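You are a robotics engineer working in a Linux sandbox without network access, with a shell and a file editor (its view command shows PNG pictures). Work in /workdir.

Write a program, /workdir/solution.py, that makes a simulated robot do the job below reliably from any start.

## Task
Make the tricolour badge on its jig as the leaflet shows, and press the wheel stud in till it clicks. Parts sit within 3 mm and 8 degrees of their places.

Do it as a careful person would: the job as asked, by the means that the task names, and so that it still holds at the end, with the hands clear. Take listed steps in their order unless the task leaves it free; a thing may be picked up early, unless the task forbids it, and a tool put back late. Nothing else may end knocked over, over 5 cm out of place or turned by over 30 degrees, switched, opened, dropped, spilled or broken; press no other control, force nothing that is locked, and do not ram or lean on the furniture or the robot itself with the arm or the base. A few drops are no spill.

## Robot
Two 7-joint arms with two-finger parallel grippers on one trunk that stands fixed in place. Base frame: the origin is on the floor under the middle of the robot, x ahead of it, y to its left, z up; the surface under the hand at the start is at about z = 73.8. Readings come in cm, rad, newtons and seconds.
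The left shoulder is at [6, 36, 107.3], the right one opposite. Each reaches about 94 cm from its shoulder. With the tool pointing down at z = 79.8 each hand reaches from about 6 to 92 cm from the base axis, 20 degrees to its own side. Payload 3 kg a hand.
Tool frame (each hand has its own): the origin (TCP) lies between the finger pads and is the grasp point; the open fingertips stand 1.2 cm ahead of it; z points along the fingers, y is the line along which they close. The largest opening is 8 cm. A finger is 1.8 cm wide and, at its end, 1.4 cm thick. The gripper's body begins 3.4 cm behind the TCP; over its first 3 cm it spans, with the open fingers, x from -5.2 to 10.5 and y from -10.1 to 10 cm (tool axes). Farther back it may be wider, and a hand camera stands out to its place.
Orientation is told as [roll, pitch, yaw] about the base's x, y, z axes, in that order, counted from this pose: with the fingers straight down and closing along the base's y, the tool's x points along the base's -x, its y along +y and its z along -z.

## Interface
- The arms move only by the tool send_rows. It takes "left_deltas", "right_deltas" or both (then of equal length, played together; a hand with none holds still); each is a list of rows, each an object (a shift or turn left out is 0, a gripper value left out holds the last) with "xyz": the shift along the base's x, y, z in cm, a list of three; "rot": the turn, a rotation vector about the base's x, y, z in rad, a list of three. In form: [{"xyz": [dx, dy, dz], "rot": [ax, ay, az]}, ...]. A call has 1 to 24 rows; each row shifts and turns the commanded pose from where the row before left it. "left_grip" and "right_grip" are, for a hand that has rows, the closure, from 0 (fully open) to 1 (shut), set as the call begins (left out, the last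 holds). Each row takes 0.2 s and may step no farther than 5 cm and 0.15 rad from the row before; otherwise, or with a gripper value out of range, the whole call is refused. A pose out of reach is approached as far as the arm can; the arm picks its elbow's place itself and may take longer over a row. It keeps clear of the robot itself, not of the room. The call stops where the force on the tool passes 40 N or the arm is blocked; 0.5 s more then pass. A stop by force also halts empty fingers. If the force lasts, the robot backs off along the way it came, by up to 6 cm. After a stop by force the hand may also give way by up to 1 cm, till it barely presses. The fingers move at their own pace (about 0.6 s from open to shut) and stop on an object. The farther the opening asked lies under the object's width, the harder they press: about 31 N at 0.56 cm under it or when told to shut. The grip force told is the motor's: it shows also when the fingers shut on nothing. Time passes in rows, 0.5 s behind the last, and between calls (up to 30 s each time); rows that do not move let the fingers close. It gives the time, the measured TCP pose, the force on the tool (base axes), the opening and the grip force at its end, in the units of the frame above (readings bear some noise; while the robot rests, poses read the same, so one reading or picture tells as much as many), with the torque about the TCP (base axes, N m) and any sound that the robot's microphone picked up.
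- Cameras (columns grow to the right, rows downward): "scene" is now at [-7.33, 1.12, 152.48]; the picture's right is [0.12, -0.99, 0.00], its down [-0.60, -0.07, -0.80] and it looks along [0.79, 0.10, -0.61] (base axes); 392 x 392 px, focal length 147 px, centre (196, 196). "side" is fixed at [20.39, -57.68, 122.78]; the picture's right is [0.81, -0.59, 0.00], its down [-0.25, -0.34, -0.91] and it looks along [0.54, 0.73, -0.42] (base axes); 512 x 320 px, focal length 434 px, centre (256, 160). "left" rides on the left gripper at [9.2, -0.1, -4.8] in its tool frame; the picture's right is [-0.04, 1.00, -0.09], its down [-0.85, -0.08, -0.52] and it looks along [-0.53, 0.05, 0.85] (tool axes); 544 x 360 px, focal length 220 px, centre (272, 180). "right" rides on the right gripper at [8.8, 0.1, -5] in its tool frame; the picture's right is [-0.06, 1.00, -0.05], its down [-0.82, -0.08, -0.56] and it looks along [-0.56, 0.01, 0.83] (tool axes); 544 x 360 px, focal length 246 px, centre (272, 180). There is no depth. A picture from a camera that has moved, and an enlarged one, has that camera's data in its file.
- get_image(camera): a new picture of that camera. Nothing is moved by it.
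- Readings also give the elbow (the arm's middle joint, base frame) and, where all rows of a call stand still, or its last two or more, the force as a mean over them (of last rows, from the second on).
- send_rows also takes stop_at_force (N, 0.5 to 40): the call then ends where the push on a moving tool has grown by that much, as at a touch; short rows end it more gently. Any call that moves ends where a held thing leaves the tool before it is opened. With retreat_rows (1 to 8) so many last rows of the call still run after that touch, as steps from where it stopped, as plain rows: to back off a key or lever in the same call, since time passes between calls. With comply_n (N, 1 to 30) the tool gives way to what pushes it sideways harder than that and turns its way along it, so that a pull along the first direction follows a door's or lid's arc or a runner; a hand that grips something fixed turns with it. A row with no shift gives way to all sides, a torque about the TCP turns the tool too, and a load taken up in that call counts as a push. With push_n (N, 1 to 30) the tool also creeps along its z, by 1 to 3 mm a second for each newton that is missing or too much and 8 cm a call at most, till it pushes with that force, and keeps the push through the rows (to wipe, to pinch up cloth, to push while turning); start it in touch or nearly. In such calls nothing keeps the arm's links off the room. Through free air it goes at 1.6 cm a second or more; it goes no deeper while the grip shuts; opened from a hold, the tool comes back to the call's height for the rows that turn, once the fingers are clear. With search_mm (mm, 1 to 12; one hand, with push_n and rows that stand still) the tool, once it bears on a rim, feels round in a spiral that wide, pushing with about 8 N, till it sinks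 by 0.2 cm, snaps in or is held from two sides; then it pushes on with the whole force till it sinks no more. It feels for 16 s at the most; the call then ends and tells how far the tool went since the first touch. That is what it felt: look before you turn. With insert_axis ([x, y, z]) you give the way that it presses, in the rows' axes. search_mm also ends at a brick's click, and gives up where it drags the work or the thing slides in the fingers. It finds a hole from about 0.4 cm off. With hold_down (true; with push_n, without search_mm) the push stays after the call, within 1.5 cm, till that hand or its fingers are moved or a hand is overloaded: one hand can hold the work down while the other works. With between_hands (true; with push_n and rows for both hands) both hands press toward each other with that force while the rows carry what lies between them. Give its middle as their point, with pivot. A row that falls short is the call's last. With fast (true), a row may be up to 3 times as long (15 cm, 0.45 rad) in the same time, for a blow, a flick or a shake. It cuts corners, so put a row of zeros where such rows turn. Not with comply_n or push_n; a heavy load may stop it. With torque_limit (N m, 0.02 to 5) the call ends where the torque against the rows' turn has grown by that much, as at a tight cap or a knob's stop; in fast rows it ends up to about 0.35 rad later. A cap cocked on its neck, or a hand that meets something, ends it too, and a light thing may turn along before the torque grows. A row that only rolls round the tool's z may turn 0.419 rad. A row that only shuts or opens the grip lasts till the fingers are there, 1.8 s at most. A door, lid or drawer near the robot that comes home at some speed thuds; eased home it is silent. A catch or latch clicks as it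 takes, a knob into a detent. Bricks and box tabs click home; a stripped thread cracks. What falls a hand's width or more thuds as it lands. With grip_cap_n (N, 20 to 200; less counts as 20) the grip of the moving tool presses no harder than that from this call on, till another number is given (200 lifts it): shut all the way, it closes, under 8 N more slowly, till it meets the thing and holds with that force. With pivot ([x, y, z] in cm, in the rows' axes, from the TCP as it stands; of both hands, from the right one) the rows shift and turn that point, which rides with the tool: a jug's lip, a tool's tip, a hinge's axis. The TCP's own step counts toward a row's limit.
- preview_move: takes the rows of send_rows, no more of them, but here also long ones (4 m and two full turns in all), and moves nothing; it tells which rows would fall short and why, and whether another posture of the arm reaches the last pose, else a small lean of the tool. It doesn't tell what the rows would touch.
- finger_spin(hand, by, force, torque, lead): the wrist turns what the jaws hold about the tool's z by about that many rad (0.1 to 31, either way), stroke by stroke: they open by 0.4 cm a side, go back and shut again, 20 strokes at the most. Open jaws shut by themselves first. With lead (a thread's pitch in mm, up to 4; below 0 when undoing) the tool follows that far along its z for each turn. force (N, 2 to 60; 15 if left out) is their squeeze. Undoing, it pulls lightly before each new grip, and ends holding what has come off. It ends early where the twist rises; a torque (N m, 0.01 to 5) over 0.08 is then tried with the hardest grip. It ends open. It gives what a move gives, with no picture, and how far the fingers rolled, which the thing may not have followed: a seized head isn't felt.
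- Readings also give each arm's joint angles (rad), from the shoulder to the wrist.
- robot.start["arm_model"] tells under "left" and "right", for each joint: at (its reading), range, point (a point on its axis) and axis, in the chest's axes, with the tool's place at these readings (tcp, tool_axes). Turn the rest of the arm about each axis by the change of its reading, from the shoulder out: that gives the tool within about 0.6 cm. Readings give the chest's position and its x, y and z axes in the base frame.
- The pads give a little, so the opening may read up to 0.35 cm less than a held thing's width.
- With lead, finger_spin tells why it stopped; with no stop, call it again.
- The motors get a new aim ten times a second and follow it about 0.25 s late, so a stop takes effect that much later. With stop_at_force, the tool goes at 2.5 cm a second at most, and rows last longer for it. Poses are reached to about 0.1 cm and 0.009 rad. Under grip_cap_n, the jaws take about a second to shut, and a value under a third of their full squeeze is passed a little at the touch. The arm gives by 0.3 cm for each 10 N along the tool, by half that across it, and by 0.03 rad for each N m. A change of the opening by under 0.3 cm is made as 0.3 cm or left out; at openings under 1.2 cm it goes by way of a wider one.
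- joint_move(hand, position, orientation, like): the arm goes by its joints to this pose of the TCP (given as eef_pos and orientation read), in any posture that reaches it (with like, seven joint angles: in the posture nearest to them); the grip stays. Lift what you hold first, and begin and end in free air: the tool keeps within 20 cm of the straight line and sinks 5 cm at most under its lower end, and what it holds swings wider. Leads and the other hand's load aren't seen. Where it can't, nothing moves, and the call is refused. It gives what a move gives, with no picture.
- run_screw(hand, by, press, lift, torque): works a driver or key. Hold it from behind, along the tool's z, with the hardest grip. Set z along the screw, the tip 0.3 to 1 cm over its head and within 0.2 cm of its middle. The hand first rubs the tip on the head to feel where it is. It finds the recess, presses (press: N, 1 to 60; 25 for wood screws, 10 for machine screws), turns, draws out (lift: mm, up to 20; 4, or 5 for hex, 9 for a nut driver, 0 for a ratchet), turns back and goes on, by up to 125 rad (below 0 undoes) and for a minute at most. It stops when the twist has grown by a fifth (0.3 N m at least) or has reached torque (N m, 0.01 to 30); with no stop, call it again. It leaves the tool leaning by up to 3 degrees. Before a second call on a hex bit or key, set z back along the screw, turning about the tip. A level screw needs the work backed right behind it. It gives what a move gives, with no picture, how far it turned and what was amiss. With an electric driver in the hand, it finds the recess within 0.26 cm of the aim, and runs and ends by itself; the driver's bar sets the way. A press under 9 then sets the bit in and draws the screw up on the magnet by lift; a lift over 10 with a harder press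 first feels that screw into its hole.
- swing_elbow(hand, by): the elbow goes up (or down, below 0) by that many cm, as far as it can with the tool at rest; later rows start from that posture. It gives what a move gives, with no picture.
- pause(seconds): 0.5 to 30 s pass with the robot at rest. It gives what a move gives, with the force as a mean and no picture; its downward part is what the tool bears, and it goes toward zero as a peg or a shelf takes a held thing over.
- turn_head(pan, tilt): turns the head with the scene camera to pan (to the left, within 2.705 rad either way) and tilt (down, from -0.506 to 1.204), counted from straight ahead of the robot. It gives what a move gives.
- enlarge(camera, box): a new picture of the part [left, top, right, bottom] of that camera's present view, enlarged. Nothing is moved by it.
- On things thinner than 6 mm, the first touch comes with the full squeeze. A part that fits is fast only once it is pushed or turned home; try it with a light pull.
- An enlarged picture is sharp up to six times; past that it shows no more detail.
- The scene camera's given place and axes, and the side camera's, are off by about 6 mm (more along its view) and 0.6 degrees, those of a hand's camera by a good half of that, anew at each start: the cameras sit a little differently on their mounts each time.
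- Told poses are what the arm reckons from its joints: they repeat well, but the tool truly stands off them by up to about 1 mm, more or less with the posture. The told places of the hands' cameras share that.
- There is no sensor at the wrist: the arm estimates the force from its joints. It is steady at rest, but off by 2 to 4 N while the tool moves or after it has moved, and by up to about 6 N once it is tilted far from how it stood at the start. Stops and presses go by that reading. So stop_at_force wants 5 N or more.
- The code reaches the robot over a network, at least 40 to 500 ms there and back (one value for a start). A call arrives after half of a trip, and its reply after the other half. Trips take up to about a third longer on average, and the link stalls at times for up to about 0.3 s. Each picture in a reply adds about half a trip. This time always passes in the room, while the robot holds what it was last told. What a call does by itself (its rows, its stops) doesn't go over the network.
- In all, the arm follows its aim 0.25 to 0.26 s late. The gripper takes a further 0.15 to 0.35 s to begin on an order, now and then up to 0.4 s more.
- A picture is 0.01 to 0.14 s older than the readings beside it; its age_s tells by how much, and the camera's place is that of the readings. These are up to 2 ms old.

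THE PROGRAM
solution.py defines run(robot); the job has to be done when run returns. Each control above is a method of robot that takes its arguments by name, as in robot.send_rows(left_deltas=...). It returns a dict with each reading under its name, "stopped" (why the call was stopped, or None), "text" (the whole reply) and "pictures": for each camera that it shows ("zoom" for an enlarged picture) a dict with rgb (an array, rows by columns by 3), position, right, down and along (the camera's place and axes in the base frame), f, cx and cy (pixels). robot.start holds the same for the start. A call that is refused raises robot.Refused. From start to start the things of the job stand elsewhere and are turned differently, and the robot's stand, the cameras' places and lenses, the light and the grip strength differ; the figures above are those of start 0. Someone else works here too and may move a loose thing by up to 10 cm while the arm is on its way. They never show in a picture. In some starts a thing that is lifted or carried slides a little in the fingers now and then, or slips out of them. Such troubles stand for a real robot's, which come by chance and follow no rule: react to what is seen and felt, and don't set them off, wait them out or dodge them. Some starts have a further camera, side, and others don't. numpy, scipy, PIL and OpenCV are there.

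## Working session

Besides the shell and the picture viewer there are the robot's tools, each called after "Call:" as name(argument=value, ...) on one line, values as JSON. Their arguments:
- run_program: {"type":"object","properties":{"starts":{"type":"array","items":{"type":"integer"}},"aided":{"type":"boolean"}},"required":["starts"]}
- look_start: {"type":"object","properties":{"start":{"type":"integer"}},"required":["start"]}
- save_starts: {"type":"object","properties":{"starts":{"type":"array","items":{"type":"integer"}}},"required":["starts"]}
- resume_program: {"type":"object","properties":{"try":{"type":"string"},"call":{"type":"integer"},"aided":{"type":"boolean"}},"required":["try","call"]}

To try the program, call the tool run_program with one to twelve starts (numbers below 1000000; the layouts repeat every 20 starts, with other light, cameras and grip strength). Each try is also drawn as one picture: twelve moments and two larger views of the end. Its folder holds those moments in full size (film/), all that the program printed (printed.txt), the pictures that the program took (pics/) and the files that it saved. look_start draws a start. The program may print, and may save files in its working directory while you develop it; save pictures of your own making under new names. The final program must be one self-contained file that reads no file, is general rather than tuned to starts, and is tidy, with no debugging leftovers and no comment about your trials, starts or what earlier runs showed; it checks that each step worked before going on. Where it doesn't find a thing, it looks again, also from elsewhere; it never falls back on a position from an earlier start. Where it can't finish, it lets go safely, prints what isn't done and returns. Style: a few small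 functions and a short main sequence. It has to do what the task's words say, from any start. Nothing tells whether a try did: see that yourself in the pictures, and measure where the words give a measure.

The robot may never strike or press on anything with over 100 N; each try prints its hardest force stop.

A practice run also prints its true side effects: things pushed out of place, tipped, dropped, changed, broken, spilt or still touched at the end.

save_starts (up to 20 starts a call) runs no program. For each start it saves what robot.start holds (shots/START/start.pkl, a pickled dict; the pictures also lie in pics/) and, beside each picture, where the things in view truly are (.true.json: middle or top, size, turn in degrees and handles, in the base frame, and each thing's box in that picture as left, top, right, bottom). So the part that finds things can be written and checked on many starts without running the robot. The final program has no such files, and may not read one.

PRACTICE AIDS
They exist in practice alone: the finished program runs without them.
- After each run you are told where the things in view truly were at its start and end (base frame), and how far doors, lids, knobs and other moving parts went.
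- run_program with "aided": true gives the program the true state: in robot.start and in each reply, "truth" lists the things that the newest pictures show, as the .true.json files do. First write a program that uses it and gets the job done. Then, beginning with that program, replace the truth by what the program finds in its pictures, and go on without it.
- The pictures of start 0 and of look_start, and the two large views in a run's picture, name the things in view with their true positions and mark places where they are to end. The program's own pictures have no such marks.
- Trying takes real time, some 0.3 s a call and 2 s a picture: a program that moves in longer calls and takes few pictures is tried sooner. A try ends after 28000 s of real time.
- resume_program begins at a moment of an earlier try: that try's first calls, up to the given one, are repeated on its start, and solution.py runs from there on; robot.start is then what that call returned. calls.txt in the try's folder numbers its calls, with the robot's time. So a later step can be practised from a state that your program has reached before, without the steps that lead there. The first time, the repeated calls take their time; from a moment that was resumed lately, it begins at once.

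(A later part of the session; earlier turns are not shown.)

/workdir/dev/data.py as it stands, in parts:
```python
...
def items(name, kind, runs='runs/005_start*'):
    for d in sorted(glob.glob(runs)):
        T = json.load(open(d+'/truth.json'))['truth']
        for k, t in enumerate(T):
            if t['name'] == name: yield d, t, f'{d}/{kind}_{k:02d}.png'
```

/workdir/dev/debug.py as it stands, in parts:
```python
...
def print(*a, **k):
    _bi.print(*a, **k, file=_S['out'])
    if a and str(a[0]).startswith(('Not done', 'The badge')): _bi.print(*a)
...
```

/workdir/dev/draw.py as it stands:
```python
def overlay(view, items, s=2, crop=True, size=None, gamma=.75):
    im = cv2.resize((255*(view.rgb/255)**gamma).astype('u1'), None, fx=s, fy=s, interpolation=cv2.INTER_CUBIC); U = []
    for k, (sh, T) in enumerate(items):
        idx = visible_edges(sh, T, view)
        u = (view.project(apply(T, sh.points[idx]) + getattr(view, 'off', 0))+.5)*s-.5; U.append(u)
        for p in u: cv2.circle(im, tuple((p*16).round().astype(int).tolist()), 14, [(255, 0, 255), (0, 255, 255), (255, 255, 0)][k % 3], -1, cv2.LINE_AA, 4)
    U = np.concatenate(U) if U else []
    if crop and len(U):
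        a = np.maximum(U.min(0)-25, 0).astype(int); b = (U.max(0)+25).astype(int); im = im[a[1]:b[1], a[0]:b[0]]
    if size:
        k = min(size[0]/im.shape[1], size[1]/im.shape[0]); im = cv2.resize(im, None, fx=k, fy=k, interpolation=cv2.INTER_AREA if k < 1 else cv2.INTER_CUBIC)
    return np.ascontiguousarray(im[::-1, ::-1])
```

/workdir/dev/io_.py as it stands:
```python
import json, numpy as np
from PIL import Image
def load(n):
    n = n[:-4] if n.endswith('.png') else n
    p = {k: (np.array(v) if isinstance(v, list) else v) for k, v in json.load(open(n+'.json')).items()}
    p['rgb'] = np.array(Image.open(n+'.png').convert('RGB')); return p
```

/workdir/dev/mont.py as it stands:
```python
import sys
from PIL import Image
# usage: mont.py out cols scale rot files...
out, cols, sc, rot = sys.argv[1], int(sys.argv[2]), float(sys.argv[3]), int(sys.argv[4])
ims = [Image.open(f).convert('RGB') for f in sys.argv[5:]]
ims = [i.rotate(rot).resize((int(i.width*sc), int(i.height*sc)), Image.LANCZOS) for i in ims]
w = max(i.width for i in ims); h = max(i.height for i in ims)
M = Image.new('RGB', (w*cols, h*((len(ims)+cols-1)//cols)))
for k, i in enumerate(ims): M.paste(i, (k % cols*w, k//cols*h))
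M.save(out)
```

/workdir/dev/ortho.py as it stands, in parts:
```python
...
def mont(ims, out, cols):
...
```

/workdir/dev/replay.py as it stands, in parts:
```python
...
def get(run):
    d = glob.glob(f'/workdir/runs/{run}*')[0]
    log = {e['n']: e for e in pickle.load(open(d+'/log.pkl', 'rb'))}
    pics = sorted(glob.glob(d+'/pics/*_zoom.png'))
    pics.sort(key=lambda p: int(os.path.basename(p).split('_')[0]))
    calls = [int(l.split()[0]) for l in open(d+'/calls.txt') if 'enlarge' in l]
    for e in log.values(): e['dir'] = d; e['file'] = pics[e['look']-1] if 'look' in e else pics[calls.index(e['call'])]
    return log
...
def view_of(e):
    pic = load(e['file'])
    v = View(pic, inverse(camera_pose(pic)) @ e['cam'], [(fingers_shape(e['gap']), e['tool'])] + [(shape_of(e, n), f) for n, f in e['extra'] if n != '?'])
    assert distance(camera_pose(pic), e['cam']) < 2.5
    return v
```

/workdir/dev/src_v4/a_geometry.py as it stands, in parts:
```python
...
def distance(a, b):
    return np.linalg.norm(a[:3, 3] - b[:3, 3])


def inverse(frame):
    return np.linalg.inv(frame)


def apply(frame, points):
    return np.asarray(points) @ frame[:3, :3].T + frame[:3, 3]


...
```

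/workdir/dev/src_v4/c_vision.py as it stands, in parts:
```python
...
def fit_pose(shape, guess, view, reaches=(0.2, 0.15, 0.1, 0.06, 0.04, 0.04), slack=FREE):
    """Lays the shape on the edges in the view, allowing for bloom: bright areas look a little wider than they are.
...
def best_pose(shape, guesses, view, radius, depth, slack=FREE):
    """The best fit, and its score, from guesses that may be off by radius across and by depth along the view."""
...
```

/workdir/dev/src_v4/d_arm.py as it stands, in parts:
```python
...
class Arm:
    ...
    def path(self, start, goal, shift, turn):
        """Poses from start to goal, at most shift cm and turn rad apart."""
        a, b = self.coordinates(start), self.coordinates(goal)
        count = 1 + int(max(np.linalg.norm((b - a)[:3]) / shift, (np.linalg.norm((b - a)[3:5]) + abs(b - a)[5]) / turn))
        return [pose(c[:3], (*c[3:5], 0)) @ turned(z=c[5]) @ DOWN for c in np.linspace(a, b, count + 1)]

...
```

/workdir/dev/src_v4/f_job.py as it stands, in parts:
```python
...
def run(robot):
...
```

Call:
run_program(starts=[40,41,42,43,44,45,46,47,48,49])

```text
start 40: the program ran to its end; ended at 570 s after 341 calls; force stops 0; side effects: none; picture: runs/023_start40/film.png
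truly, at the start (base frame, cm): badge back middle [79.6, 25.0, 75.3], turned -149.0 degrees; badge tail middle [66.9, 29.0, 75.2], turned -111.0 degrees; badge tail middle [66.0, 24.6, 75.2], turned -99.0 degrees; badge tail middle [68.0, 34.0, 75.2], turned -100.0 degrees; pleated fan middle [66.0, -5.9, 75.4], turned -81.0 degrees; pleated fan middle [72.7, -4.9, 75.4], turned -81.0 degrees; pleated fan middle [79.4, -3.8, 75.4], turned -81.0 degrees; large rosette middle [65.4, -20.0, 74.8], turned 54.0 degrees; small rosette middle [78.7, -12.2, 74.8], turned -122.0 degrees; wheel stud middle [85.5, -17.9, 74.4], turned -17.0 degrees; tail board middle [71.0, 28.7, 74.1], turned -99.0 degrees; badge jig middle [71.7, 9.8, 75.4], turned -90.0 degrees; rosette board middle [73.6, -9.6, 75.1], turned -81.0 degrees; white t-shirt middle [81.9, -46.6, 77.1], its own corners (two of the hem, then the upper outer ends) [[81.3, -40.4, 73.8], [82.3, -46.7, 73.8], [72.8, -51.4, 73.7], [89.2, -41.1, 73.7]], the middle of its top edge [82.3, -55.7, 74.0], 19% lying open; laundry tray middle [81.3, -46.6, 76.0], turned -85.0 degrees
truly, at the end (base frame, cm): badge back middle [76.3, 9.8, 77.1], turned -90.0 degrees; badge tail middle [69.3, 12.8, 77.1], turned -104.0 degrees; badge tail middle [68.7, 9.7, 77.1], turned -90.0 degrees; badge tail middle [69.4, 6.7, 77.1], turned -75.0 degrees; pleated fan middle [75.8, 7.7, 77.8], turned 151.0 degrees; pleated fan middle [75.7, 11.8, 77.8], turned 30.0 degrees; pleated fan middle [79.4, 9.8, 77.8], turned -90.0 degrees; large rosette middle [77.0, 9.8, 78.2], turned 77.0 degrees; small rosette middle [77.0, 9.8, 78.9], turned -128.0 degrees; wheel stud middle [76.9, 9.8, 78.7], turned -103.0 degrees; tail board middle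 [71.0, 28.7, 74.1], turned -99.0 degrees
The badge is made and its stud has clicked in.

start 41: the program ran to its end; ended at 955 s after 475 calls; force stops 0; side effects: none; picture: runs/023_start41/film.png
truly, at the start (base frame, cm): badge back middle [75.0, 15.2, 75.0], turned -134.0 degrees; badge tail middle [59.7, 17.3, 75.1], turned -98.0 degrees; badge tail middle [61.0, 22.5, 75.1], turned -93.0 degrees; badge tail middle [60.8, 27.1, 75.1], turned 75.0 degrees; pleated fan middle [58.0, -11.2, 75.2], turned -96.0 degrees; pleated fan middle [64.8, -11.8, 75.2], turned -96.0 degrees; pleated fan middle [71.5, -12.5, 75.2], turned -96.0 degrees; large rosette middle [53.5, -23.9, 74.6], turned -59.0 degrees; small rosette middle [65.4, -21.6, 75.1], turned 120.0 degrees; wheel stud middle [70.0, -28.0, 73.9], turned 159.0 degrees; tail board middle [65.1, 21.4, 74.0], turned -97.0 degrees; badge jig middle [64.0, 3.0, 75.2], turned -103.0 degrees; rosette board middle [64.4, -16.6, 74.9], turned -96.0 degrees
truly, at the end (base frame, cm): badge back middle [68.5, 1.9, 76.9], turned -103.0 degrees; badge tail middle [62.5, 6.5, 77.0], turned -117.0 degrees; badge tail middle [61.2, 3.7, 77.0], turned -103.0 degrees; badge tail middle [61.1, 0.6, 77.0], turned -89.0 degrees; pleated fan middle [71.4, 1.2, 77.6], turned -104.0 degrees; pleated fan middle [67.4, 0.0, 77.6], turned 136.0 degrees; pleated fan middle [68.5, 4.1, 77.6], turned 17.0 degrees; large rosette middle [69.2, 1.8, 78.1], turned -75.0 degrees; small rosette middle [69.2, 1.8, 78.8], turned 113.0 degrees; wheel stud middle [69.1, 1.8, 78.5], turned -55.0 degrees; white t-shirt middle [66.6, -54.8, 77.0], its own corners (two of the hem, then the upper outer ends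) [[67.0, -48.6, 73.6], [67.0, -54.9, 73.6], [56.9, -58.0, 73.6], [74.7, -50.5, 73.6]], the middle of its top edge [65.6, -63.8, 73.8], 19% lying open; laundry tray middle [66.0, -54.6, 75.8], turned -94.0 degrees; tail board middle [65.1, 21.6, 74.0], turned -97.0 degrees
The badge is made and its stud has clicked in.

start 42: the program ran to its end; ended at 614 s after 341 calls; force stops 0; side effects: none; picture: runs/023_start42/film.png
truly, at the start (base frame, cm): badge back middle [83.3, 26.1, 75.3], turned -84.0 degrees; badge tail middle [67.1, 12.0, 76.2], turned 97.0 degrees; badge tail middle [67.0, 21.8, 76.2], turned -92.0 degrees; badge tail middle [67.0, 16.9, 76.2], turned -81.0 degrees; pleated fan middle [66.6, -15.8, 76.3], turned -96.0 degrees; pleated fan middle [73.4, -16.5, 76.3], turned -96.0 degrees; pleated fan middle [80.1, -17.3, 76.3], turned -136.0 degrees; large rosette middle [62.2, -29.3, 75.7], turned -127.0 degrees; small rosette middle [73.9, -26.2, 76.2], turned -96.0 degrees; wheel stud middle [62.2, -18.7, 75.4], turned -147.0 degrees; rosette board middle [73.0, -21.3, 76.0], turned -96.0 degrees; badge jig middle [70.7, -0.5, 76.3], turned -96.0 degrees; tail board middle [71.7, 16.9, 75.1], turned -90.0 degrees
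truly, at the end (base frame, cm): badge back middle [75.2, -0.9, 78.0], turned -96.0 degrees; badge tail middle [68.7, 2.8, 78.1], turned -109.0 degrees; badge tail middle [67.7, -0.2, 78.1], turned -95.0 degrees; badge tail middle [68.0, -3.2, 78.1], turned -82.0 degrees; pleated fan middle [74.4, -2.9, 78.7], turned 144.0 degrees; pleated fan middle [78.2, -1.2, 78.7], turned -95.0 degrees; pleated fan middle [74.8, 1.2, 78.7], turned 24.0 degrees; large rosette middle [75.9, -1.0, 79.2], turned -122.0 degrees; small rosette middle [75.8, -1.0, 79.9], turned -96.0 degrees; wheel stud middle [75.8, -1.0, 79.6], turned -85.0 degrees
The badge is made and its stud has clicked in.

start 43: the program ran to its end; ended at 519 s after 325 calls; force stops 0; side effects: none; picture: runs/023_start43/film.png
truly, at the start (base frame, cm): badge back middle [75.9, 8.9, 75.7], turned 59.0 degrees; badge tail middle [62.9, 13.8, 75.9], turned -99.0 degrees; badge tail middle [63.2, 19.0, 75.9], turned -88.0 degrees; badge tail middle [63.2, 9.3, 75.9], turned -91.0 degrees; pleated fan middle [57.4, -20.5, 76.1], turned -94.0 degrees; pleated fan middle [64.2, -21.0, 76.1], turned -94.0 degrees; pleated fan middle [71.0, -21.4, 76.1], turned -94.0 degrees; large rosette middle [55.1, -33.9, 75.5], turned 35.0 degrees; small rosette middle [69.6, -33.4, 75.5], turned -92.0 degrees; wheel stud middle [75.9, -33.2, 74.7], turned -154.0 degrees; tail board middle [67.6, 14.0, 74.8], turned -91.0 degrees; rosette board middle [64.0, -25.8, 75.8], turned -94.0 degrees; badge jig middle [66.0, -6.6, 76.1], turned -93.0 degrees; badge leaflet middle [92.2, 2.3, 87.2], turned -96.0 degrees
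truly, at the end (base frame, cm): badge back middle [70.6, -6.8, 77.8], turned -93.0 degrees; badge tail middle [63.9, -3.4, 77.8], turned -107.0 degrees; badge tail middle [63.1, -6.5, 77.8], turned -92.0 degrees; badge tail middle [63.6, -9.6, 77.8], turned -78.0 degrees; pleated fan middle [70.2, -4.7, 78.5], turned 29.0 degrees; pleated fan middle [73.7, -7.0, 78.5], turned -94.0 degrees; pleated fan middle [70.0, -8.8, 78.5], turned 145.0 degrees; large rosette middle [71.4, -6.8, 78.9], turned 23.0 degrees; small rosette middle [71.3, -6.8, 79.6], turned -92.0 degrees; wheel stud middle [71.3, -6.8, 79.4], turned -117.0 degrees; rosette board middle [64.0, -25.8, 75.8], turned -94.0 degrees; white t-shirt middle [68.5, -61.0, 77.8], its own corners (two of the hem, then the upper outer ends) [[68.7, -54.8, 74.5], [68.9, -61.1, 74.5], [59.0, -64.6, 74.4], [76.4, -56.4, 74.4]], the middle of its top edge [67.9, -70.1, 74.7], 19% lying open
The badge is made and its stud has clicked in.

start 44: the program ran to its end; ended at 644 s after 338 calls; force stops 0; side effects: none; picture: runs/023_start44/film.png
truly, at the start (base frame, cm): badge back middle [75.9, 34.5, 74.8], turned 42.0 degrees; badge tail middle [61.9, 25.2, 75.1], turned -83.0 degrees; badge tail middle [64.3, 35.1, 75.1], turned -105.0 degrees; badge tail middle [63.0, 29.6, 75.1], turned -109.0 degrees; pleated fan middle [62.4, -8.4, 75.3], turned -74.0 degrees; pleated fan middle [68.9, -6.5, 75.3], turned -74.0 degrees; pleated fan middle [75.5, -4.7, 75.3], turned -74.0 degrees; large rosette middle [58.9, -20.2, 73.7], turned 84.0 degrees; small rosette middle [70.1, -17.7, 74.6], turned -23.0 degrees; wheel stud middle [80.3, -19.6, 74.3], turned 162.0 degrees; rosette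 board middle [70.4, -11.1, 75.0], turned -74.0 degrees; tail board middle [67.3, 29.3, 74.0], turned -100.0 degrees; badge jig middle [67.3, 8.7, 75.3], turned -83.0 degrees
truly, at the end (base frame, cm): badge back middle [71.8, 9.2, 76.9], turned -83.0 degrees; badge tail middle [64.6, 11.3, 77.0], turned -97.0 degrees; badge tail middle [64.4, 8.2, 77.0], turned -83.0 degrees; badge tail middle [65.4, 5.4, 77.0], turned -70.0 degrees; pleated fan middle [71.1, 11.2, 77.7], turned 38.0 degrees; pleated fan middle [74.9, 9.6, 77.7], turned -84.0 degrees; pleated fan middle [71.6, 7.1, 77.7], turned 158.0 degrees; large rosette middle [72.6, 9.3, 78.1], turned 85.0 degrees; small rosette middle [72.5, 9.3, 78.8], turned -10.0 degrees; wheel stud middle [72.5, 9.3, 78.6], turned 131.0 degrees; tail board middle [67.3, 29.3, 74.0], turned -100.0 degrees; white t-shirt middle [76.7, -46.3, 77.0], its own corners (two of the hem, then the upper outer ends) [[76.3, -40.1, 73.7], [77.1, -46.4, 73.7], [67.6, -50.8, 73.6], [84.2, -41.0, 73.6]], the middle of its top edge [76.9, -55.4, 73.9], 19% lying open
The badge is made and its stud has clicked in.

start 45: the program ran to its end; ended at 563 s after 313 calls; force stops 0; side effects: none; picture: runs/023_start45/film.png
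truly, at the start (base frame, cm): badge back middle [71.9, 15.3, 75.4], turned -101.0 degrees; badge tail middle [57.6, 25.4, 75.7], turned -92.0 degrees; badge tail middle [58.6, 15.8, 75.7], turned -87.0 degrees; badge tail middle [58.5, 20.7, 75.7], turned -86.0 degrees; pleated fan middle [52.2, -11.5, 75.9], turned -110.0 degrees; pleated fan middle [59.0, -11.5, 75.9], turned -120.0 degrees; pleated fan middle [65.8, -11.5, 75.9], turned -113.0 degrees; large rosette middle [52.8, -24.7, 75.4], turned 97.0 degrees; small rosette middle [62.3, -27.4, 74.4], turned -177.0 degrees; wheel stud middle [68.4, -23.2, 75.8], turned 127.0 degrees; tail board middle [62.6, 20.9, 74.6], turned -87.0 degrees; badge jig middle [62.2, 2.9, 75.9], turned -89.0 degrees; rosette board middle [59.2, -16.3, 75.6], turned -90.0 degrees; white t-shirt middle [65.2, -53.3, 77.6], its own corners (two of the hem, then the upper outer ends) [[65.3, -47.1, 74.3], [65.6, -53.4, 74.3], [55.8, -57.1, 74.2], [73.1, -48.5, 74.2]], the middle of its top edge [64.7, -62.3, 74.5], 19% lying open; laundry tray middle [64.6, -53.2, 76.5], turned -91.0 degrees
truly, at the end (base frame, cm): badge back middle [66.8, 2.9, 77.6], turned -89.0 degrees; badge tail middle [59.8, 5.9, 77.6], turned -104.0 degrees; badge tail middle [59.2, 2.8, 77.6], turned -90.0 degrees; badge tail middle [59.9, -0.2, 77.6], turned -76.0 degrees; pleated fan middle [66.1, 4.9, 78.3], turned 30.0 degrees; pleated fan middle [69.8, 2.8, 78.3], turned -89.0 degrees; pleated fan middle [66.3, 0.7, 78.3], turned 150.0 degrees; large rosette middle [67.5, 2.8, 78.7], turned 89.0 degrees; small rosette middle [67.4, 2.8, 79.4], turned 179.0 degrees; wheel stud middle [67.4, 2.9, 79.2], turned -119.0 degrees; white t-shirt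 middle [65.2, -53.3, 77.6], its own corners (two of the hem, then the upper outer ends) [[65.3, -47.1, 74.3], [65.6, -53.4, 74.3], [55.8, -57.1, 74.2], [73.1, -48.5, 74.2]], the middle of its top edge [64.7, -62.3, 74.5], 19% lying open; laundry tray middle [64.6, -53.2, 76.5], turned -91.0 degrees; tail board middle [62.6, 20.9, 74.6], turned -87.0 degrees; rosette board middle [59.1, -16.2, 75.6], turned -90.0 degrees; flag middle [70.0, 55.9, 75.6], its own corners [[67.1, 48.3, 74.2], [64.2, 58.0, 73.8], [64.7, 64.6, 73.8], [79.5, 52.4, 73.9]], 36% lying open
The badge is made and its stud has clicked in.

start 46: the program ran to its end; ended at 731 s after 433 calls; force stops 0; side effects: none; picture: runs/023_start46/film.png
truly, at the start (base frame, cm): badge back middle [74.0, 32.0, 76.1], turned 77.0 degrees; badge tail middle [62.9, 26.1, 76.1], turned -78.0 degrees; badge tail middle [64.3, 21.6, 76.1], turned 85.0 degrees; badge tail middle [61.6, 31.2, 76.1], turned 105.0 degrees; pleated fan middle [63.3, -7.5, 76.3], turned -102.0 degrees; pleated fan middle [70.0, -8.9, 76.3], turned -137.0 degrees; pleated fan middle [76.7, -10.3, 76.3], turned -102.0 degrees; large rosette middle [76.0, -24.0, 75.6], turned -167.0 degrees; small rosette middle [65.0, -16.0, 75.8], turned 165.0 degrees; wheel stud middle [81.5, -10.3, 75.3], turned 37.0 degrees; tail board middle [67.1, 27.0, 75.0], turned -78.0 degrees; rosette board middle [69.2, -13.6, 76.0], turned -102.0 degrees; badge jig middle [68.2, 5.8, 76.3], turned -107.0 degrees; flag middle [73.8, 60.4, 76.0], its own corners [[71.5, 52.6, 74.6], [67.8, 62.0, 74.2], [67.8, 68.6, 74.2], [83.6, 57.7, 74.3]], 36% lying open
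truly, at the end (base frame, cm): badge back middle [72.6, 4.5, 77.9], turned -107.0 degrees; badge tail middle [66.9, 9.4, 78.0], turned -122.0 degrees; badge tail middle [65.4, 6.6, 78.0], turned -107.0 degrees; badge tail middle [65.1, 3.6, 78.0], turned -93.0 degrees; pleated fan middle [75.5, 3.5, 78.7], turned -103.0 degrees; pleated fan middle [72.6, 6.5, 78.7], turned 13.0 degrees; pleated fan middle [71.5, 2.6, 78.7], turned 130.0 degrees; large rosette middle [73.2, 4.2, 79.1], turned -171.0 degrees; small rosette middle [73.2, 4.2, 79.8], turned 164.0 degrees; wheel stud middle [73.2, 4.3, 79.6], turned -128.0 degrees; tail board middle [67.1, 26.7, 75.0], turned -78.0 degrees
The badge is made and its stud has clicked in.

start 47: the program ran to its end; ended at 798 s after 393 calls; force stops 0; side effects: none; picture: runs/023_start47/film.png
truly, at the start (base frame, cm): badge back middle [74.2, 24.4, 75.4], turned 96.0 degrees; badge tail middle [60.8, 23.9, 75.8], turned 68.0 degrees; badge tail middle [60.2, 19.2, 75.8], turned 64.0 degrees; badge tail middle [59.8, 14.0, 75.8], turned -94.0 degrees; pleated fan middle [49.8, -18.1, 75.9], turned -83.0 degrees; pleated fan middle [56.5, -17.2, 75.9], turned -83.0 degrees; pleated fan middle [63.1, -16.0, 75.9], turned -29.0 degrees; large rosette middle [48.4, -28.0, 75.5], turned 23.0 degrees; small rosette middle [58.5, -30.4, 75.3], turned -145.0 degrees; wheel stud middle [69.5, -26.1, 75.9], turned 24.0 degrees; rosette board middle [57.3, -21.9, 75.6], turned -83.0 degrees; tail board middle [64.4, 18.5, 74.7], turned -99.0 degrees; badge jig middle [63.1, -0.2, 75.9], turned -95.0 degrees; white t-shirt middle [60.8, -57.0, 77.7], its own corners (two of the hem, then the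 upper outer ends) [[61.4, -50.8, 74.3], [61.2, -57.2, 74.3], [51.0, -59.9, 74.3], [69.0, -53.0, 74.3]], the middle of its top edge [59.5, -66.0, 74.5], 19% lying open; laundry tray middle [60.2, -56.8, 76.5], turned -96.0 degrees; badge leaflet middle [87.8, -13.1, 87.1], turned -91.0 degrees
truly, at the end (base frame, cm): badge back middle [67.6, -0.6, 77.6], turned -96.0 degrees; badge tail middle [61.1, 3.1, 77.7], turned -109.0 degrees; badge tail middle [60.2, 0.1, 77.7], turned -96.0 degrees; badge tail middle [60.5, -3.0, 77.7], turned -81.0 degrees; pleated fan middle [67.4, 1.6, 78.3], turned 25.0 degrees; pleated fan middle [70.7, -0.9, 78.3], turned -96.0 degrees; pleated fan middle [66.8, -2.6, 78.3], turned 143.0 degrees; large rosette middle [68.3, -0.6, 78.8], turned 22.0 degrees; small rosette middle [68.3, -0.6, 79.5], turned -148.0 degrees; wheel stud middle [68.3, -0.6, 79.2], turned -47.0 degrees; white t-shirt middle [60.8, -57.0, 77.7], its own corners (two of the hem, then the upper outer ends) [[61.4, -50.8, 74.3], [61.2, -57.2, 74.3], [51.0, -59.9, 74.3], [69.0, -53.0, 74.3]], the middle of its top edge [59.5, -66.0, 74.5], 19% lying open; rosette board middle [57.3, -21.9, 75.6], turned -83.0 degrees; laundry tray middle [60.2, -56.8, 76.5], turned -96.0 degrees; tail board middle [64.4, 18.5, 74.7], turned -99.0 degrees
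The badge is made and its stud has clicked in.

start 48: the program ran to its end; ended at 879 s after 443 calls; force stops 0; side effects: none; picture: runs/023_start48/film.png
truly, at the start (base frame, cm): badge back middle [83.3, 22.0, 74.1], turned 93.0 degrees; badge tail middle [63.9, 27.1, 75.3], turned -102.0 degrees; badge tail middle [65.8, 36.2, 75.3], turned -106.0 degrees; badge tail middle [65.2, 31.3, 75.3], turned -98.0 degrees; pleated fan middle [65.6, -5.4, 75.5], turned -105.0 degrees; pleated fan middle [72.1, -7.1, 75.5], turned -105.0 degrees; pleated fan middle [78.7, -8.9, 75.5], turned -105.0 degrees; large rosette middle [61.0, -12.4, 75.1], turned -110.0 degrees; small rosette middle [72.1, -19.1, 75.0], turned -37.0 degrees; wheel stud middle [86.5, -6.6, 74.2], turned -110.0 degrees; rosette board middle [71.1, -11.8, 75.2], turned -105.0 degrees; tail board middle [69.0, 30.3, 74.3], turned -104.0 degrees; badge jig middle [73.4, 10.1, 75.5], turned -105.0 degrees
truly, at the end (base frame, cm): badge back middle [77.9, 8.9, 77.2], turned -105.0 degrees; badge tail middle [72.0, 13.7, 77.3], turned -119.0 degrees; badge tail middle [70.6, 10.9, 77.3], turned -105.0 degrees; badge tail middle [70.4, 7.7, 77.3], turned -90.0 degrees; pleated fan middle [80.8, 8.2, 77.9], turned -104.0 degrees; pleated fan middle [76.8, 7.0, 77.9], turned 135.0 degrees; pleated fan middle [77.9, 11.1, 77.9], turned 14.0 degrees; large rosette middle [78.6, 8.8, 78.4], turned -106.0 degrees; small rosette middle [78.5, 8.8, 79.1], turned 4.0 degrees; wheel stud middle [78.5, 8.7, 78.8], turned -145.0 degrees; tail board middle [69.0, 30.3, 74.3], turned -104.0 degrees
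The badge is made and its stud has clicked in.

start 49: the program ran to its end; ended at 820 s after 418 calls; force stops 0; side effects: none; picture: runs/023_start49/film.png
truly, at the start (base frame, cm): badge back middle [80.3, 10.7, 75.5], turned 58.0 degrees; badge tail middle [69.9, 17.7, 75.8], turned -95.0 degrees; badge tail middle [69.8, 22.6, 75.8], turned 102.0 degrees; badge tail middle [69.0, 13.2, 75.8], turned 71.0 degrees; pleated fan middle [62.2, -15.1, 76.0], turned -102.0 degrees; pleated fan middle [68.9, -16.4, 76.0], turned -66.0 degrees; pleated fan middle [75.5, -17.9, 76.0], turned -102.0 degrees; large rosette middle [58.7, -30.2, 74.6], turned -122.0 degrees; small rosette middle [68.4, -26.2, 75.8], turned -102.0 degrees; wheel stud middle [75.1, -25.1, 75.9], turned -166.0 degrees; tail board middle [74.2, 17.3, 74.7], turned -95.0 degrees; rosette board middle [68.0, -21.2, 75.7], turned -102.0 degrees; badge jig middle [69.8, -1.8, 76.0], turned -96.0 degrees; flag middle [83.2, 50.2, 75.7], its own corners [[79.6, 43.0, 74.3], [77.5, 52.9, 73.9], [78.6, 59.3, 73.9], [92.4, 46.0, 74.0]], 36% lying open
truly, at the end (base frame, cm): badge back middle [74.3, -2.3, 77.7], turned -95.0 degrees; badge tail middle [67.7, 1.4, 77.7], turned -110.0 degrees; badge tail middle [66.8, -1.6, 77.7], turned -96.0 degrees; badge tail middle [67.2, -4.7, 77.7], turned -81.0 degrees; pleated fan middle [77.3, -2.6, 78.4], turned -96.0 degrees; pleated fan middle [73.5, -4.4, 78.4], turned 146.0 degrees; pleated fan middle [73.9, -0.3, 78.4], turned 24.0 degrees; large rosette middle [74.9, -2.5, 78.8], turned -119.0 degrees; small rosette middle [74.9, -2.4, 79.5], turned -80.0 degrees; wheel stud middle [74.9, -2.4, 79.3], turned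 23.0 degrees; white t-shirt middle [69.3, -58.1, 77.7], its own corners (two of the hem, then the upper outer ends) [[69.9, -52.0, 74.4], [69.7, -58.3, 74.4], [59.6, -61.1, 74.3], [77.5, -54.1, 74.3]], the middle of its top edge [68.1, -67.1, 74.6], 19% lying open; laundry tray middle [68.7, -58.0, 76.6], turned -96.0 degrees; rosette board middle [68.0, -21.2, 75.7], turned -102.0 degrees
The badge is made and its stud has clicked in.
```

```bash
cd /workdir && python dev/brief.py 023 'NONE|NOTSEAT|!! [^D]|i\(.*i\(|real|Error|PRESS F|DRAG|OVERT|limit' | cut -c1-240; ls runs/023_start40
```

```text
== 023_start40
real 767 cpu 79
== 023_start41
[147] orange tail right c4.58 #51:0.69 [153]stop !! the fingers met something #52:0.51 #53:0.76 #54:0.7
[168] orange tail left c6.62 #55:0.56 [174]stop !! the fingers met something #56:0.5 #57:0.75 #58:0.71
[358] wheel stud right c4.75 #147:0.66 [368]the held thing left the tool; the commanded pose i !! the held thing left the tool; the comman #148:0.54 #149:0.65 #150:0.51
[389] DRAG wheel stud c0 #153:0.47
[400] DRAG wheel stud c0 #154:0.54
real 1175 cpu 154
== 023_start42
[155] fan right c1.03 #71:0.61 i(.15,-.01,.42|0,0|j.45) i(.19,-.08,-.01|0,-0|j.43) S(.10,.00|0,-0|j.47) OK
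real 954 cpu 152
== 023_start43
real 790 cpu 131
== 023_start44
real 838 cpu 121
== 023_start45
real 779 cpu 76
== 023_start46
real 1014 cpu 121
== 023_start47
[34] back left c3.35 #16:0.53 [43]the held thing left the tool; the commanded pose i !! the held thing left the tool; the comman #17:0.68 #18NONE(back 0.02) #19NONE(back 0.02) #20NONE(back 0.13) #21NONE(back 0.01) #22NONE(back 0.1) #23NONE(
[150] orange tail left c1.54 #59:0.7 i(-9.28,21.99,.74|12,143|j.51) i(.10,.01,.30|6,0|j.38) S(.08,.02|0,-1|j.5) OK S(.07,.02|0,-0|j.52) OK S(.14,.11|0,-1|j.54) OK jm
[239] fan right c1.03 #102:0.64 [256]stop #107:0.42 i(-.05,.04,.42|1,-0|j.57) #111:0.43 i(-.10,.02,.14|0,-0|j.57) S(.09,-.02|0,0|j.47) OK #119:0.43 S(.06,-.03|0,-1|j.49) OK S(.14,-.00|0,-0|j.49) OK
real 1056 cpu 174
== 023_start48
[97] white tail left c0.04 #39:0.71 i(.11,.06,.36|4,1|j.39) i(.12,.00,.37|5,-0|j.39) i(-.06,-.02,.20|5,0|j.36) S(.06,.10|0,-0|j.44) OK
[323] wheel stud right c13.31 #147:0.6 [333]the held thing left the tool; the commanded pose i !! the held thing left the tool; the comman #148:0.51 #149:0.66 #150:0.47
[351] wheel stud right c12.98 #151:0.73 !! it isn't where it was #152:0.54 #153:0.66 #154:0.6
[367] DRAG wheel stud c0 #155:0.54
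[398] wheel stud left c2.24 #158:0.75 i(-.14,-.24,1.97|0,0|j.53h.39) #168:0.43 #170NONE(jig 0.33) S(.08,.22|1,0|j.37h.41) OK [439]F [-10.0, 2.4, 22.5]['heard: snap'] PRESS True
real 1195 cpu 225
== 023_start49
[34] back left c5.82 #18:0.65 i(.07,.02,.38|7,0|j.59) i(-.04,-.04,.13|2,-0|j.64) S(.09,.01|0,-0|j.72) OK pv pv
[314] wheel stud right c5.55 #146NONE(wheel stud 0.16) !! it isn't where it was #147:0.49 #148:0.61 #149NONE(wheel stud 0.28) #150:0.64
[330] wheel stud right c3.44 #151:0.75 [353]stop [358]stop NOTSEATED
[361] wheel stud right c2.02 #158NONE(wheel stud 0.27) !! it isn't where it was #159:0.49 #160:0.63 #161:0.53 NOTSEATED
real 1248 cpu 196
calls.txt
film
film.png
log.pkl
log.txt
o001.jpg
o002.jpg
o003.jpg
o004.jpg
o005.jpg
o006.jpg
o007.jpg
o008.jpg
o009.jpg
o010.jpg
o011.jpg
o012.jpg
o013.jpg
o014.jpg
o015.jpg
o016.jpg
o017.jpg
o018.jpg
o019.jpg
o020.jpg
o021.jpg
o022.jpg
o023.jpg
o024.jpg
o025.jpg
o026.jpg
o027.jpg
o028.jpg
o029.jpg
o030.jpg
o031.jpg
o032.jpg
o033.jpg
o034.jpg
o035.jpg
o036.jpg
o037.jpg
o038.jpg
o039.jpg
o040.jpg
o041.jpg
o042.jpg
o043.jpg
o044.jpg
o045.jpg
o046.jpg
o047.jpg
o048.jpg
o049.jpg
o050.jpg
o051.jpg
o052.jpg
o053.jpg
o054.jpg
o055.jpg
o056.jpg
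o057.jpg
o058.jpg
o059.jpg
o060.jpg
o061.jpg
o062.jpg
o063.jpg
o064.jpg
o065.jpg
o066.jpg
o067.jpg
o068.jpg
o069.jpg
o070.jpg
o071.jpg
o072.jpg
o073.jpg
o074.jpg
o075.jpg
o076.jpg
o077.jpg
o078.jpg
o079.jpg
o080.jpg
o081.jpg
o082.jpg
o083.jpg
o084.jpg
o085.jpg
o086.jpg
o087.jpg
o088.jpg
o089.jpg
o090.jpg
o091.jpg
o092.jpg
o093.jpg
o094.jpg
o095.jpg
o096.jpg
o097.jpg
o098.jpg
o099.jpg
o100.jpg
o101.jpg
o102.jpg
o103.jpg
o104.jpg
o105.jpg
o106.jpg
o107.jpg
o108.jpg
o109.jpg
o110.jpg
o111.jpg
o112.jpg
o113.jpg
o114.jpg
o115.jpg
o116.jpg
o117.jpg
o118.jpg
o119.jpg
o120.jpg
o121.jpg
o122.jpg
o123.jpg
o124.jpg
o125.jpg
o126.jpg
o127.jpg
o128.jpg
o129.jpg
o130.jpg
o131.jpg
o132.jpg
o133.jpg
o134.jpg
o135.jpg
o136.jpg
o137.jpg
o138.jpg
o139.jpg
o140.jpg
o141.jpg
o142.jpg
o143.jpg
o144.jpg
o145.jpg
o146.jpg
o147.jpg
o148.jpg
o149.jpg
pics
printed.txt
relief.png
solution.py
```

```bash
cd /workdir && python - <<'EOF'
import glob,os,subprocess
fs=[]
for s in range(40,50):
    p=sorted(glob.glob(f'runs/023_start{s}/pics/*_zoom.png'), key=lambda p:int(os.path.basename(p).split('_')[0])); fs.append(p[-1])
subprocess.run(['python','dev/mont.py','/tmp/m.png','4','0.62','0',*fs])
EOF
python dev/brief.py 023_start49 'stud' | cut -c1-300; grep -A14 'PLAN \[330\]' runs/023_start49/log.txt | cut -c1-170 | head -3; awk '/\[353\]/,/PLAN \[361\]/' runs/023_start49/log.txt | cut -c1-170 | grep -v 'feel error'
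```

```text
== 023_start49
PLAN none wheel stud
[314] wheel stud right c5.55 #146NONE(wheel stud 0.16) !! it isn't where it was #147:0.49 #148:0.61 #149NONE(wheel stud 0.28) #150:0.64
[330] wheel stud right c3.44 #151:0.75 [353]stop [358]stop NOTSEATED
[361] wheel stud right c2.02 #158NONE(wheel stud 0.27) !! it isn't where it was #159:0.49 #160:0.63 #161:0.53 NOTSEATED
[374] wheel stud right c4.10 #162:0.65 #167:0.44 #170:0.44 S(.27,.19|4,-1|j.44h.44) OK [413]F [-5.9, -0.9, 18.8]['heard: snap'] PRESS True
The badge is made and its stud has clicked in. jm
PLAN [330] wheel stud right cost 3.44 grip [-0.61  0.    1.13] w 2.4 c 2.95 pick [ 67.72 -23.39  76.87   0.38   0.35  -0.82] place [74.41 -2.79 81.69  0.39 -0.58  0.6 ] r
     [332] t=648.4 right 1 rows {'grip_cap_n': 20, 'right_grip': 0.575} -> [ 67.65 -23.38  81.85] F [0.0, 0.1, -0.2] gap 3.34  
  #151 move_part/pick wheel stud: [0.75] [ 67.08 -22.76  75.93] tilt 69.7 yaw -41.1 d [-0.06  0.01  0.02]
     [353] t=683.8 right 7 rows {'stop_at_force': 8} -> [72.78 -3.88 83.16] F [1.9, -1.7, 0.7] gap 2.26 STOP stopped in row 6 (right hand): the force on the tool changed 
  #157 insert/check_hold wheel stud: [0.27 0.62] [73.3  -3.59 81.99] tilt 14.8 yaw 33.5 d [-1.55 -1.05 -0.05]
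     [355] t=686.2 right 2 rows {'stop_at_force': 8} -> [72.91 -3.67 83.17] F [0.7, -1.6, -0.7] gap 2.26  
     [356] t=687.4 right 2 rows {'stop_at_force': 8} -> [72.93 -3.72 83.14] F [0.0, -1.2, 3.0] gap 2.26  
     [357] t=689.0 right 4 rows {'stop_at_force': 8} -> [72.97 -3.69 83.11] F [1.0, -1.1, 8.7] gap 2.26  
     [358] t=691.5 right 7 rows {'stop_at_force': 8} -> [72.97 -3.76 83.03] F [1.5, -1.0, -0.7] gap 2.26 STOP stopped in row 7 (right hand): the force on the tool changed
     [359] t=693.2 right 1 rows {'grip_cap_n': 20, 'right_grip': 0.6425000000000001} -> [72.96 -3.73 83.02] F [1.7, -1.4, -1.4] gap 2.86  
SEAT wheel stud False [-1.7  -0.09  1.7 ] [-8.93 10.82 -0.11]
PLAN [361] wheel stud right cost 2.02 grip [-0.32  0.    1.29] w 2.4 c 1.95 pick [73.49 -3.45 83.2   0.04 -0.1   0.6 ] place [74.67 -2.7  81.77  0.28 -0.2   0.95] real 96
```

View /tmp/m.png

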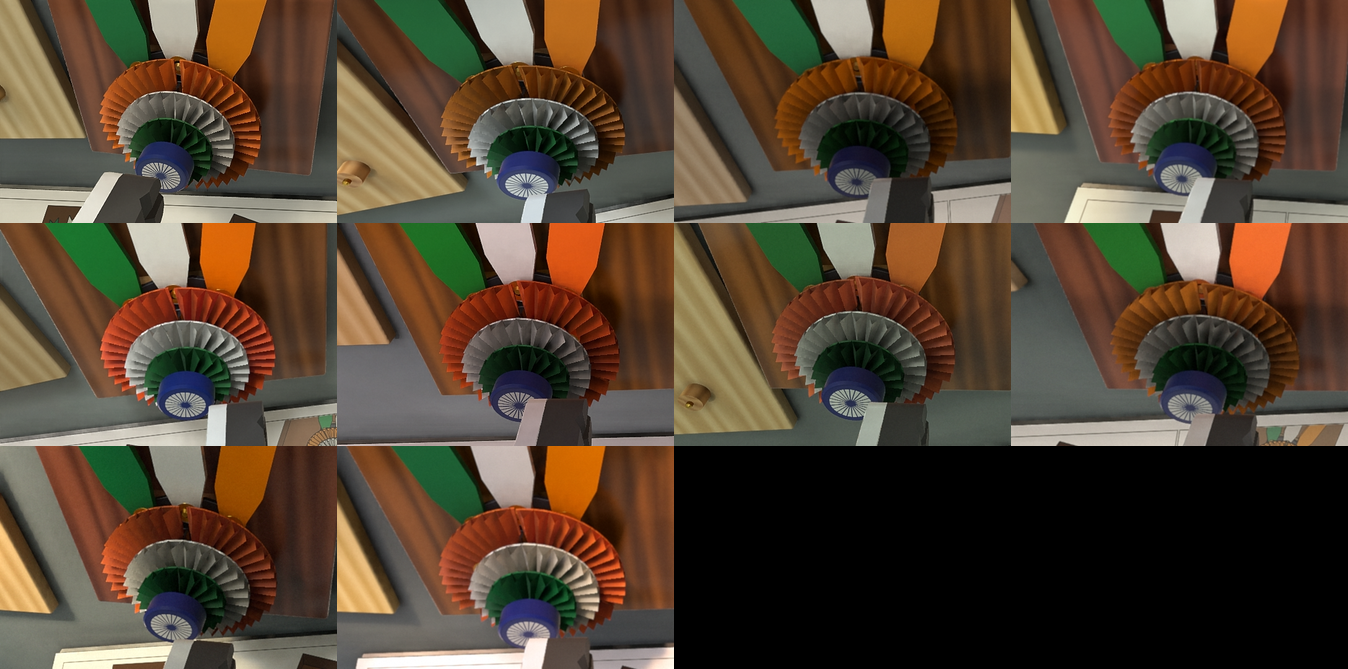

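```bash
cd /workdir && awk '/#151/,/#157/' runs/023_start49/log.txt | cut -c1-170 | grep -v 'feel error'; grep -A5 '#157' runs/023_start49/log.txt | cut -c1-170|head -3; python dev/mont.py /tmp/m.png 3 0.55 0 runs/023_start49/o15{1,2,3,4,5,6,7}.jpg runs/023_start49/o161.jpg
```

```text
  #151 move_part/pick wheel stud: [0.75] [ 67.08 -22.76  75.93] tilt 69.7 yaw -41.1 d [-0.06  0.01  0.02]
     [335] t=653.4 right 12 rows {'stop_at_force': 8} -> [ 67.66 -23.31  77.6 ] F [0.6, 0.6, 0.7] gap 3.34  
     [336] t=656.4 right 11 rows {'stop_at_force': 8} -> [ 67.66 -23.46  76.98] F [1.1, 0.5, 0.9] gap 3.34  
     [337] t=658.4 right 1 rows {'grip_cap_n': 20, 'right_grip': 1.0} -> [ 67.66 -23.46  76.98] F [1.0, 0.5, 0.9] gap 2.26  
  #152 insert/check_hold wheel stud: [0.72] [74.98 -2.55 86.62] tilt 1.7 yaw 34.4 d [ 0.04  0.01 -0.04]
  #153 check_hold/check_jig small rosette: [0.34 0.34] [74.9  -2.51 79.47] tilt 0.0 yaw 12.1 d [-0.05  0.   -0.09]
     rel [ 0.12 -0.1   6.45] [1.54 0.74 0.23] [ 0.04 -0.07  2.09]
  #154 line_up/check_hold wheel stud: [0.69] [74.98 -2.45 83.35] tilt 0.4 yaw 33.5 d [ 0.03 -0.04  0.03]
     [343] t=670.1 right 4 rows {'stop_at_force': 8} -> [74.32 -2.94 84.26] F [1.3, -1.3, 0.2] gap 2.26  
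     [344] t=671.5 right 3 rows {'stop_at_force': 8} -> [74.27 -2.84 83.99] F [1.5, -1.3, -1.1] gap 2.26  
     [345] t=672.9 right 3 rows {'stop_at_force': 8} -> [74.28 -2.86 83.52] F [1.3, -0.3, -0.5] gap 2.26  
     [346] t=674.1 right 2 rows {'stop_at_force': 8} -> [74.29 -2.87 83.44] F [1.3, -0.1, -0.7] gap 2.26  
  #155 insert/check_hold wheel stud: [0.58] [76.26 -1.6  82.49] tilt 4.4 yaw 34.1 d [1.34 0.91 0.28]
  #156 line_up/check_hold wheel stud: [0.55] [75.16 -2.32 83.31] tilt 0.5 yaw 36.1 d [0.18 0.12 0.02]
     [350] t=678.7 right 4 rows {'stop_at_force': 8} -> [72.97 -3.77 84.06] F [1.8, 0.0, 0.8] gap 2.26  
     [351] t=680.1 right 3 rows {'stop_at_force': 8} -> [72.92 -3.81 84.02] F [1.2, -0.4, 5.8] gap 2.26  
     [352] t=681.9 right 5 rows {'stop_at_force': 8} -> [72.96 -3.77 84.  ] F [1.4, -1.2, 12.6] gap 2.26  
     [353] t=683.8 right 7 rows {'stop_at_force': 8} -> [72.78 -3.88 83.16] F [1.9, -1.7, 0.7] gap 2.26 STOP stopped in row 6 (right hand): the force on the tool changed 
  #157 insert/check_hold wheel stud: [0.27 0.62] [73.3  -3.59 81.99] tilt 14.8 yaw 33.5 d [-1.55 -1.05 -0.05]
  #157 insert/check_hold wheel stud: [0.27 0.62] [73.3  -3.59 81.99] tilt 14.8 yaw 33.5 d [-1.55 -1.05 -0.05]
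     [355] t=686.2 right 2 rows {'stop_at_force': 8} -> [72.91 -3.67 83.17] F [0.7, -1.6, -0.7] gap 2.26  
     feel error [ 0.03  0.05 -0.04 -0.12  0.02  0.41]
```

View /tmp/m.png

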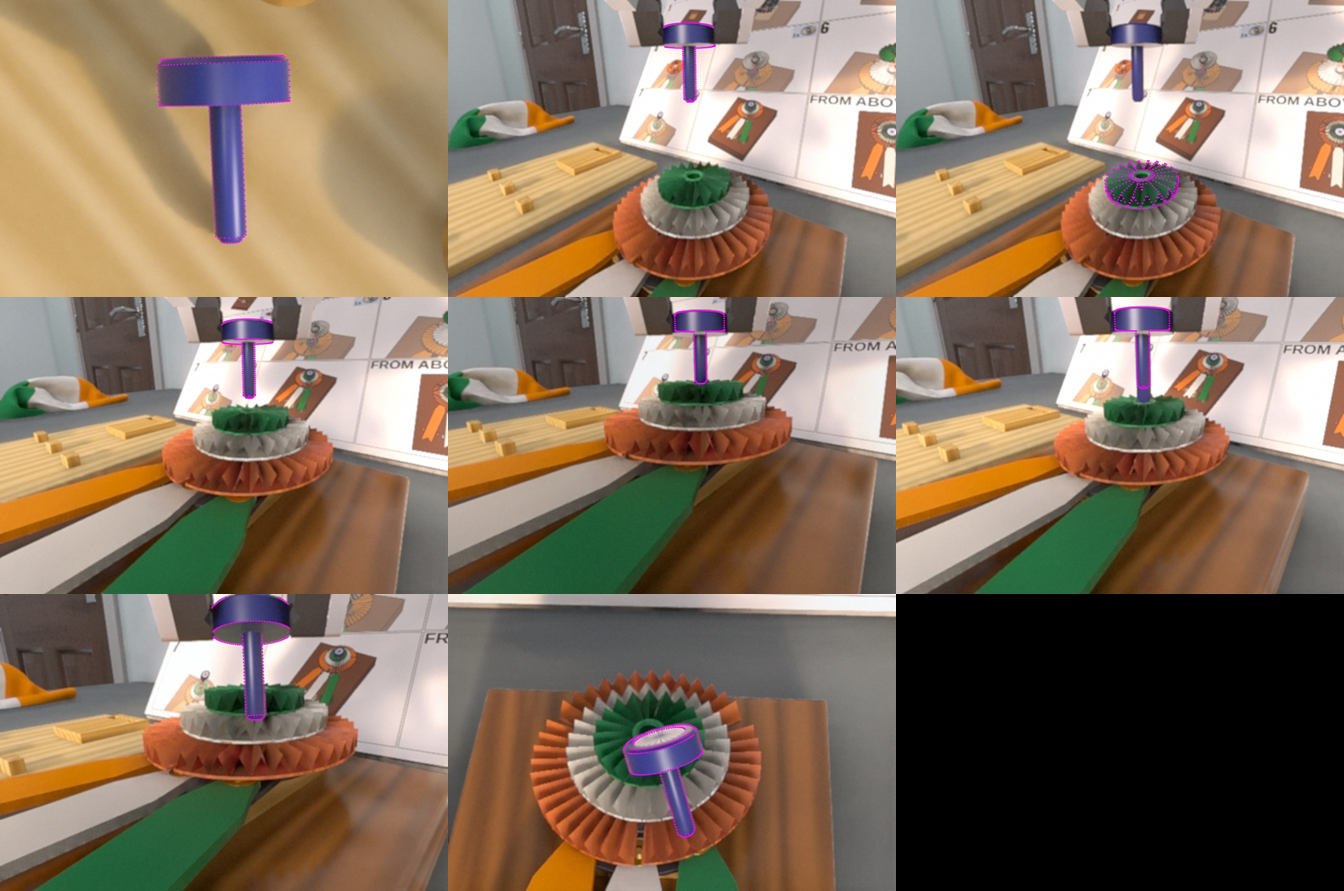

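```bash
cd /workdir && cat > /tmp/h.py <<'EOF'
exec(open('/workdir/dev/replay.py').read())
sh=PARTS['wheel stud'].shape
for s in range(40,50):
    L=get(f'023_start{s}'); out=[]
    for n,e in L.items():
        if e['name']=='jig': J=e['T']
        if e['name']=='wheel stud' and e['who']==['insert','check_hold'] and e['guess'][2,3]-J[2,3]<5.2:
            v=view_of(e); a=fit_pose(sh,e['guess'],v); H=J@dict(e['on_jig'])['small rosette']
            v.blockers.append((PARTS['small rosette'].shape,H)); b=best_pose(sh,[e['guess']],v,1,1); c=fit_pose(sh,e['guess'],v)
            print(s,n,f"was {max(e['scores']):.2f} d {distance(e['T'],e['guess']):.2f} | local {a[1]:.2f} d {distance(a[0],e['guess']):.2f} | blocked {b[1]:.2f} d {distance(b[0],e['guess']):.2f} local {c[1]:.2f} d {distance(c[0],e['guess']):.2f}")
import collections
D=collections.defaultdict(list)
for s in range(40,50):
    for n,e in get(f'023_start{s}').items():
        if e['who'][-1]=='check_hold' and e['name']!='jig':
            p=apply(inverse(e['guess'])@e['tool'],(0,0,.9)); d=np.linalg.norm(apply(e['T']-e['guess'],p)-0)
            if d>.4: print(s,n,e['name'],e['who'][0],round(d,2),np.round(e['scores'],2))
EOF
python /tmp/h.py
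```

```text
40 143 was 0.65 d 0.07 | local 0.65 d 0.07 | blocked 0.79 d 0.03 local 0.78 d 0.01
41 161 was 0.67 d 0.05 | local 0.66 d 0.06 | blocked 0.76 d 0.06 local 0.75 d 0.05
42 149 was 0.59 d 0.14 | local 0.58 d 0.08 | blocked 0.68 d 0.15 local 0.65 d 0.08
43 146 was 0.65 d 0.08 | local 0.64 d 0.08 | blocked 0.76 d 0.06 local 0.75 d 0.07
44 149 was 0.51 d 0.09 | local 0.47 d 0.06 | blocked 0.53 d 0.07 local 0.51 d 0.05
45 138 was 0.62 d 0.11 | local 0.61 d 0.07 | blocked 0.72 d 0.13 local 0.72 d 0.09
46 153 was 0.57 d 0.04 | local 0.57 d 0.04 | blocked 0.65 d 0.04 local 0.22 d 0.31
47 161 was 0.51 d 0.05 | local 0.51 d 0.05 | blocked 0.57 d 0.07 local 0.56 d 0.05
48 165 was 0.45 d 0.01 | local 0.45 d 0.02 | blocked 0.54 d 0.01 local 0.53 d 0.01
49 155 was 0.58 d 1.65 | local 0.58 d 0.14 | blocked 0.70 d 0.11 local 0.70 d 0.11
49 157 was 0.62 d 1.88 | local 0.27 d 1.47 | blocked 0.27 d 1.72 local 0.21 d 1.37
49 166 was 0.52 d 0.07 | local 0.51 d 0.08 | blocked 0.60 d 0.07 local 0.60 d 0.08
47 155 wheel stud insert 0.4 [0.59]
49 155 wheel stud insert 1.6 [0.58]
49 157 wheel stud insert 1.77 [0.27 0.62]
```

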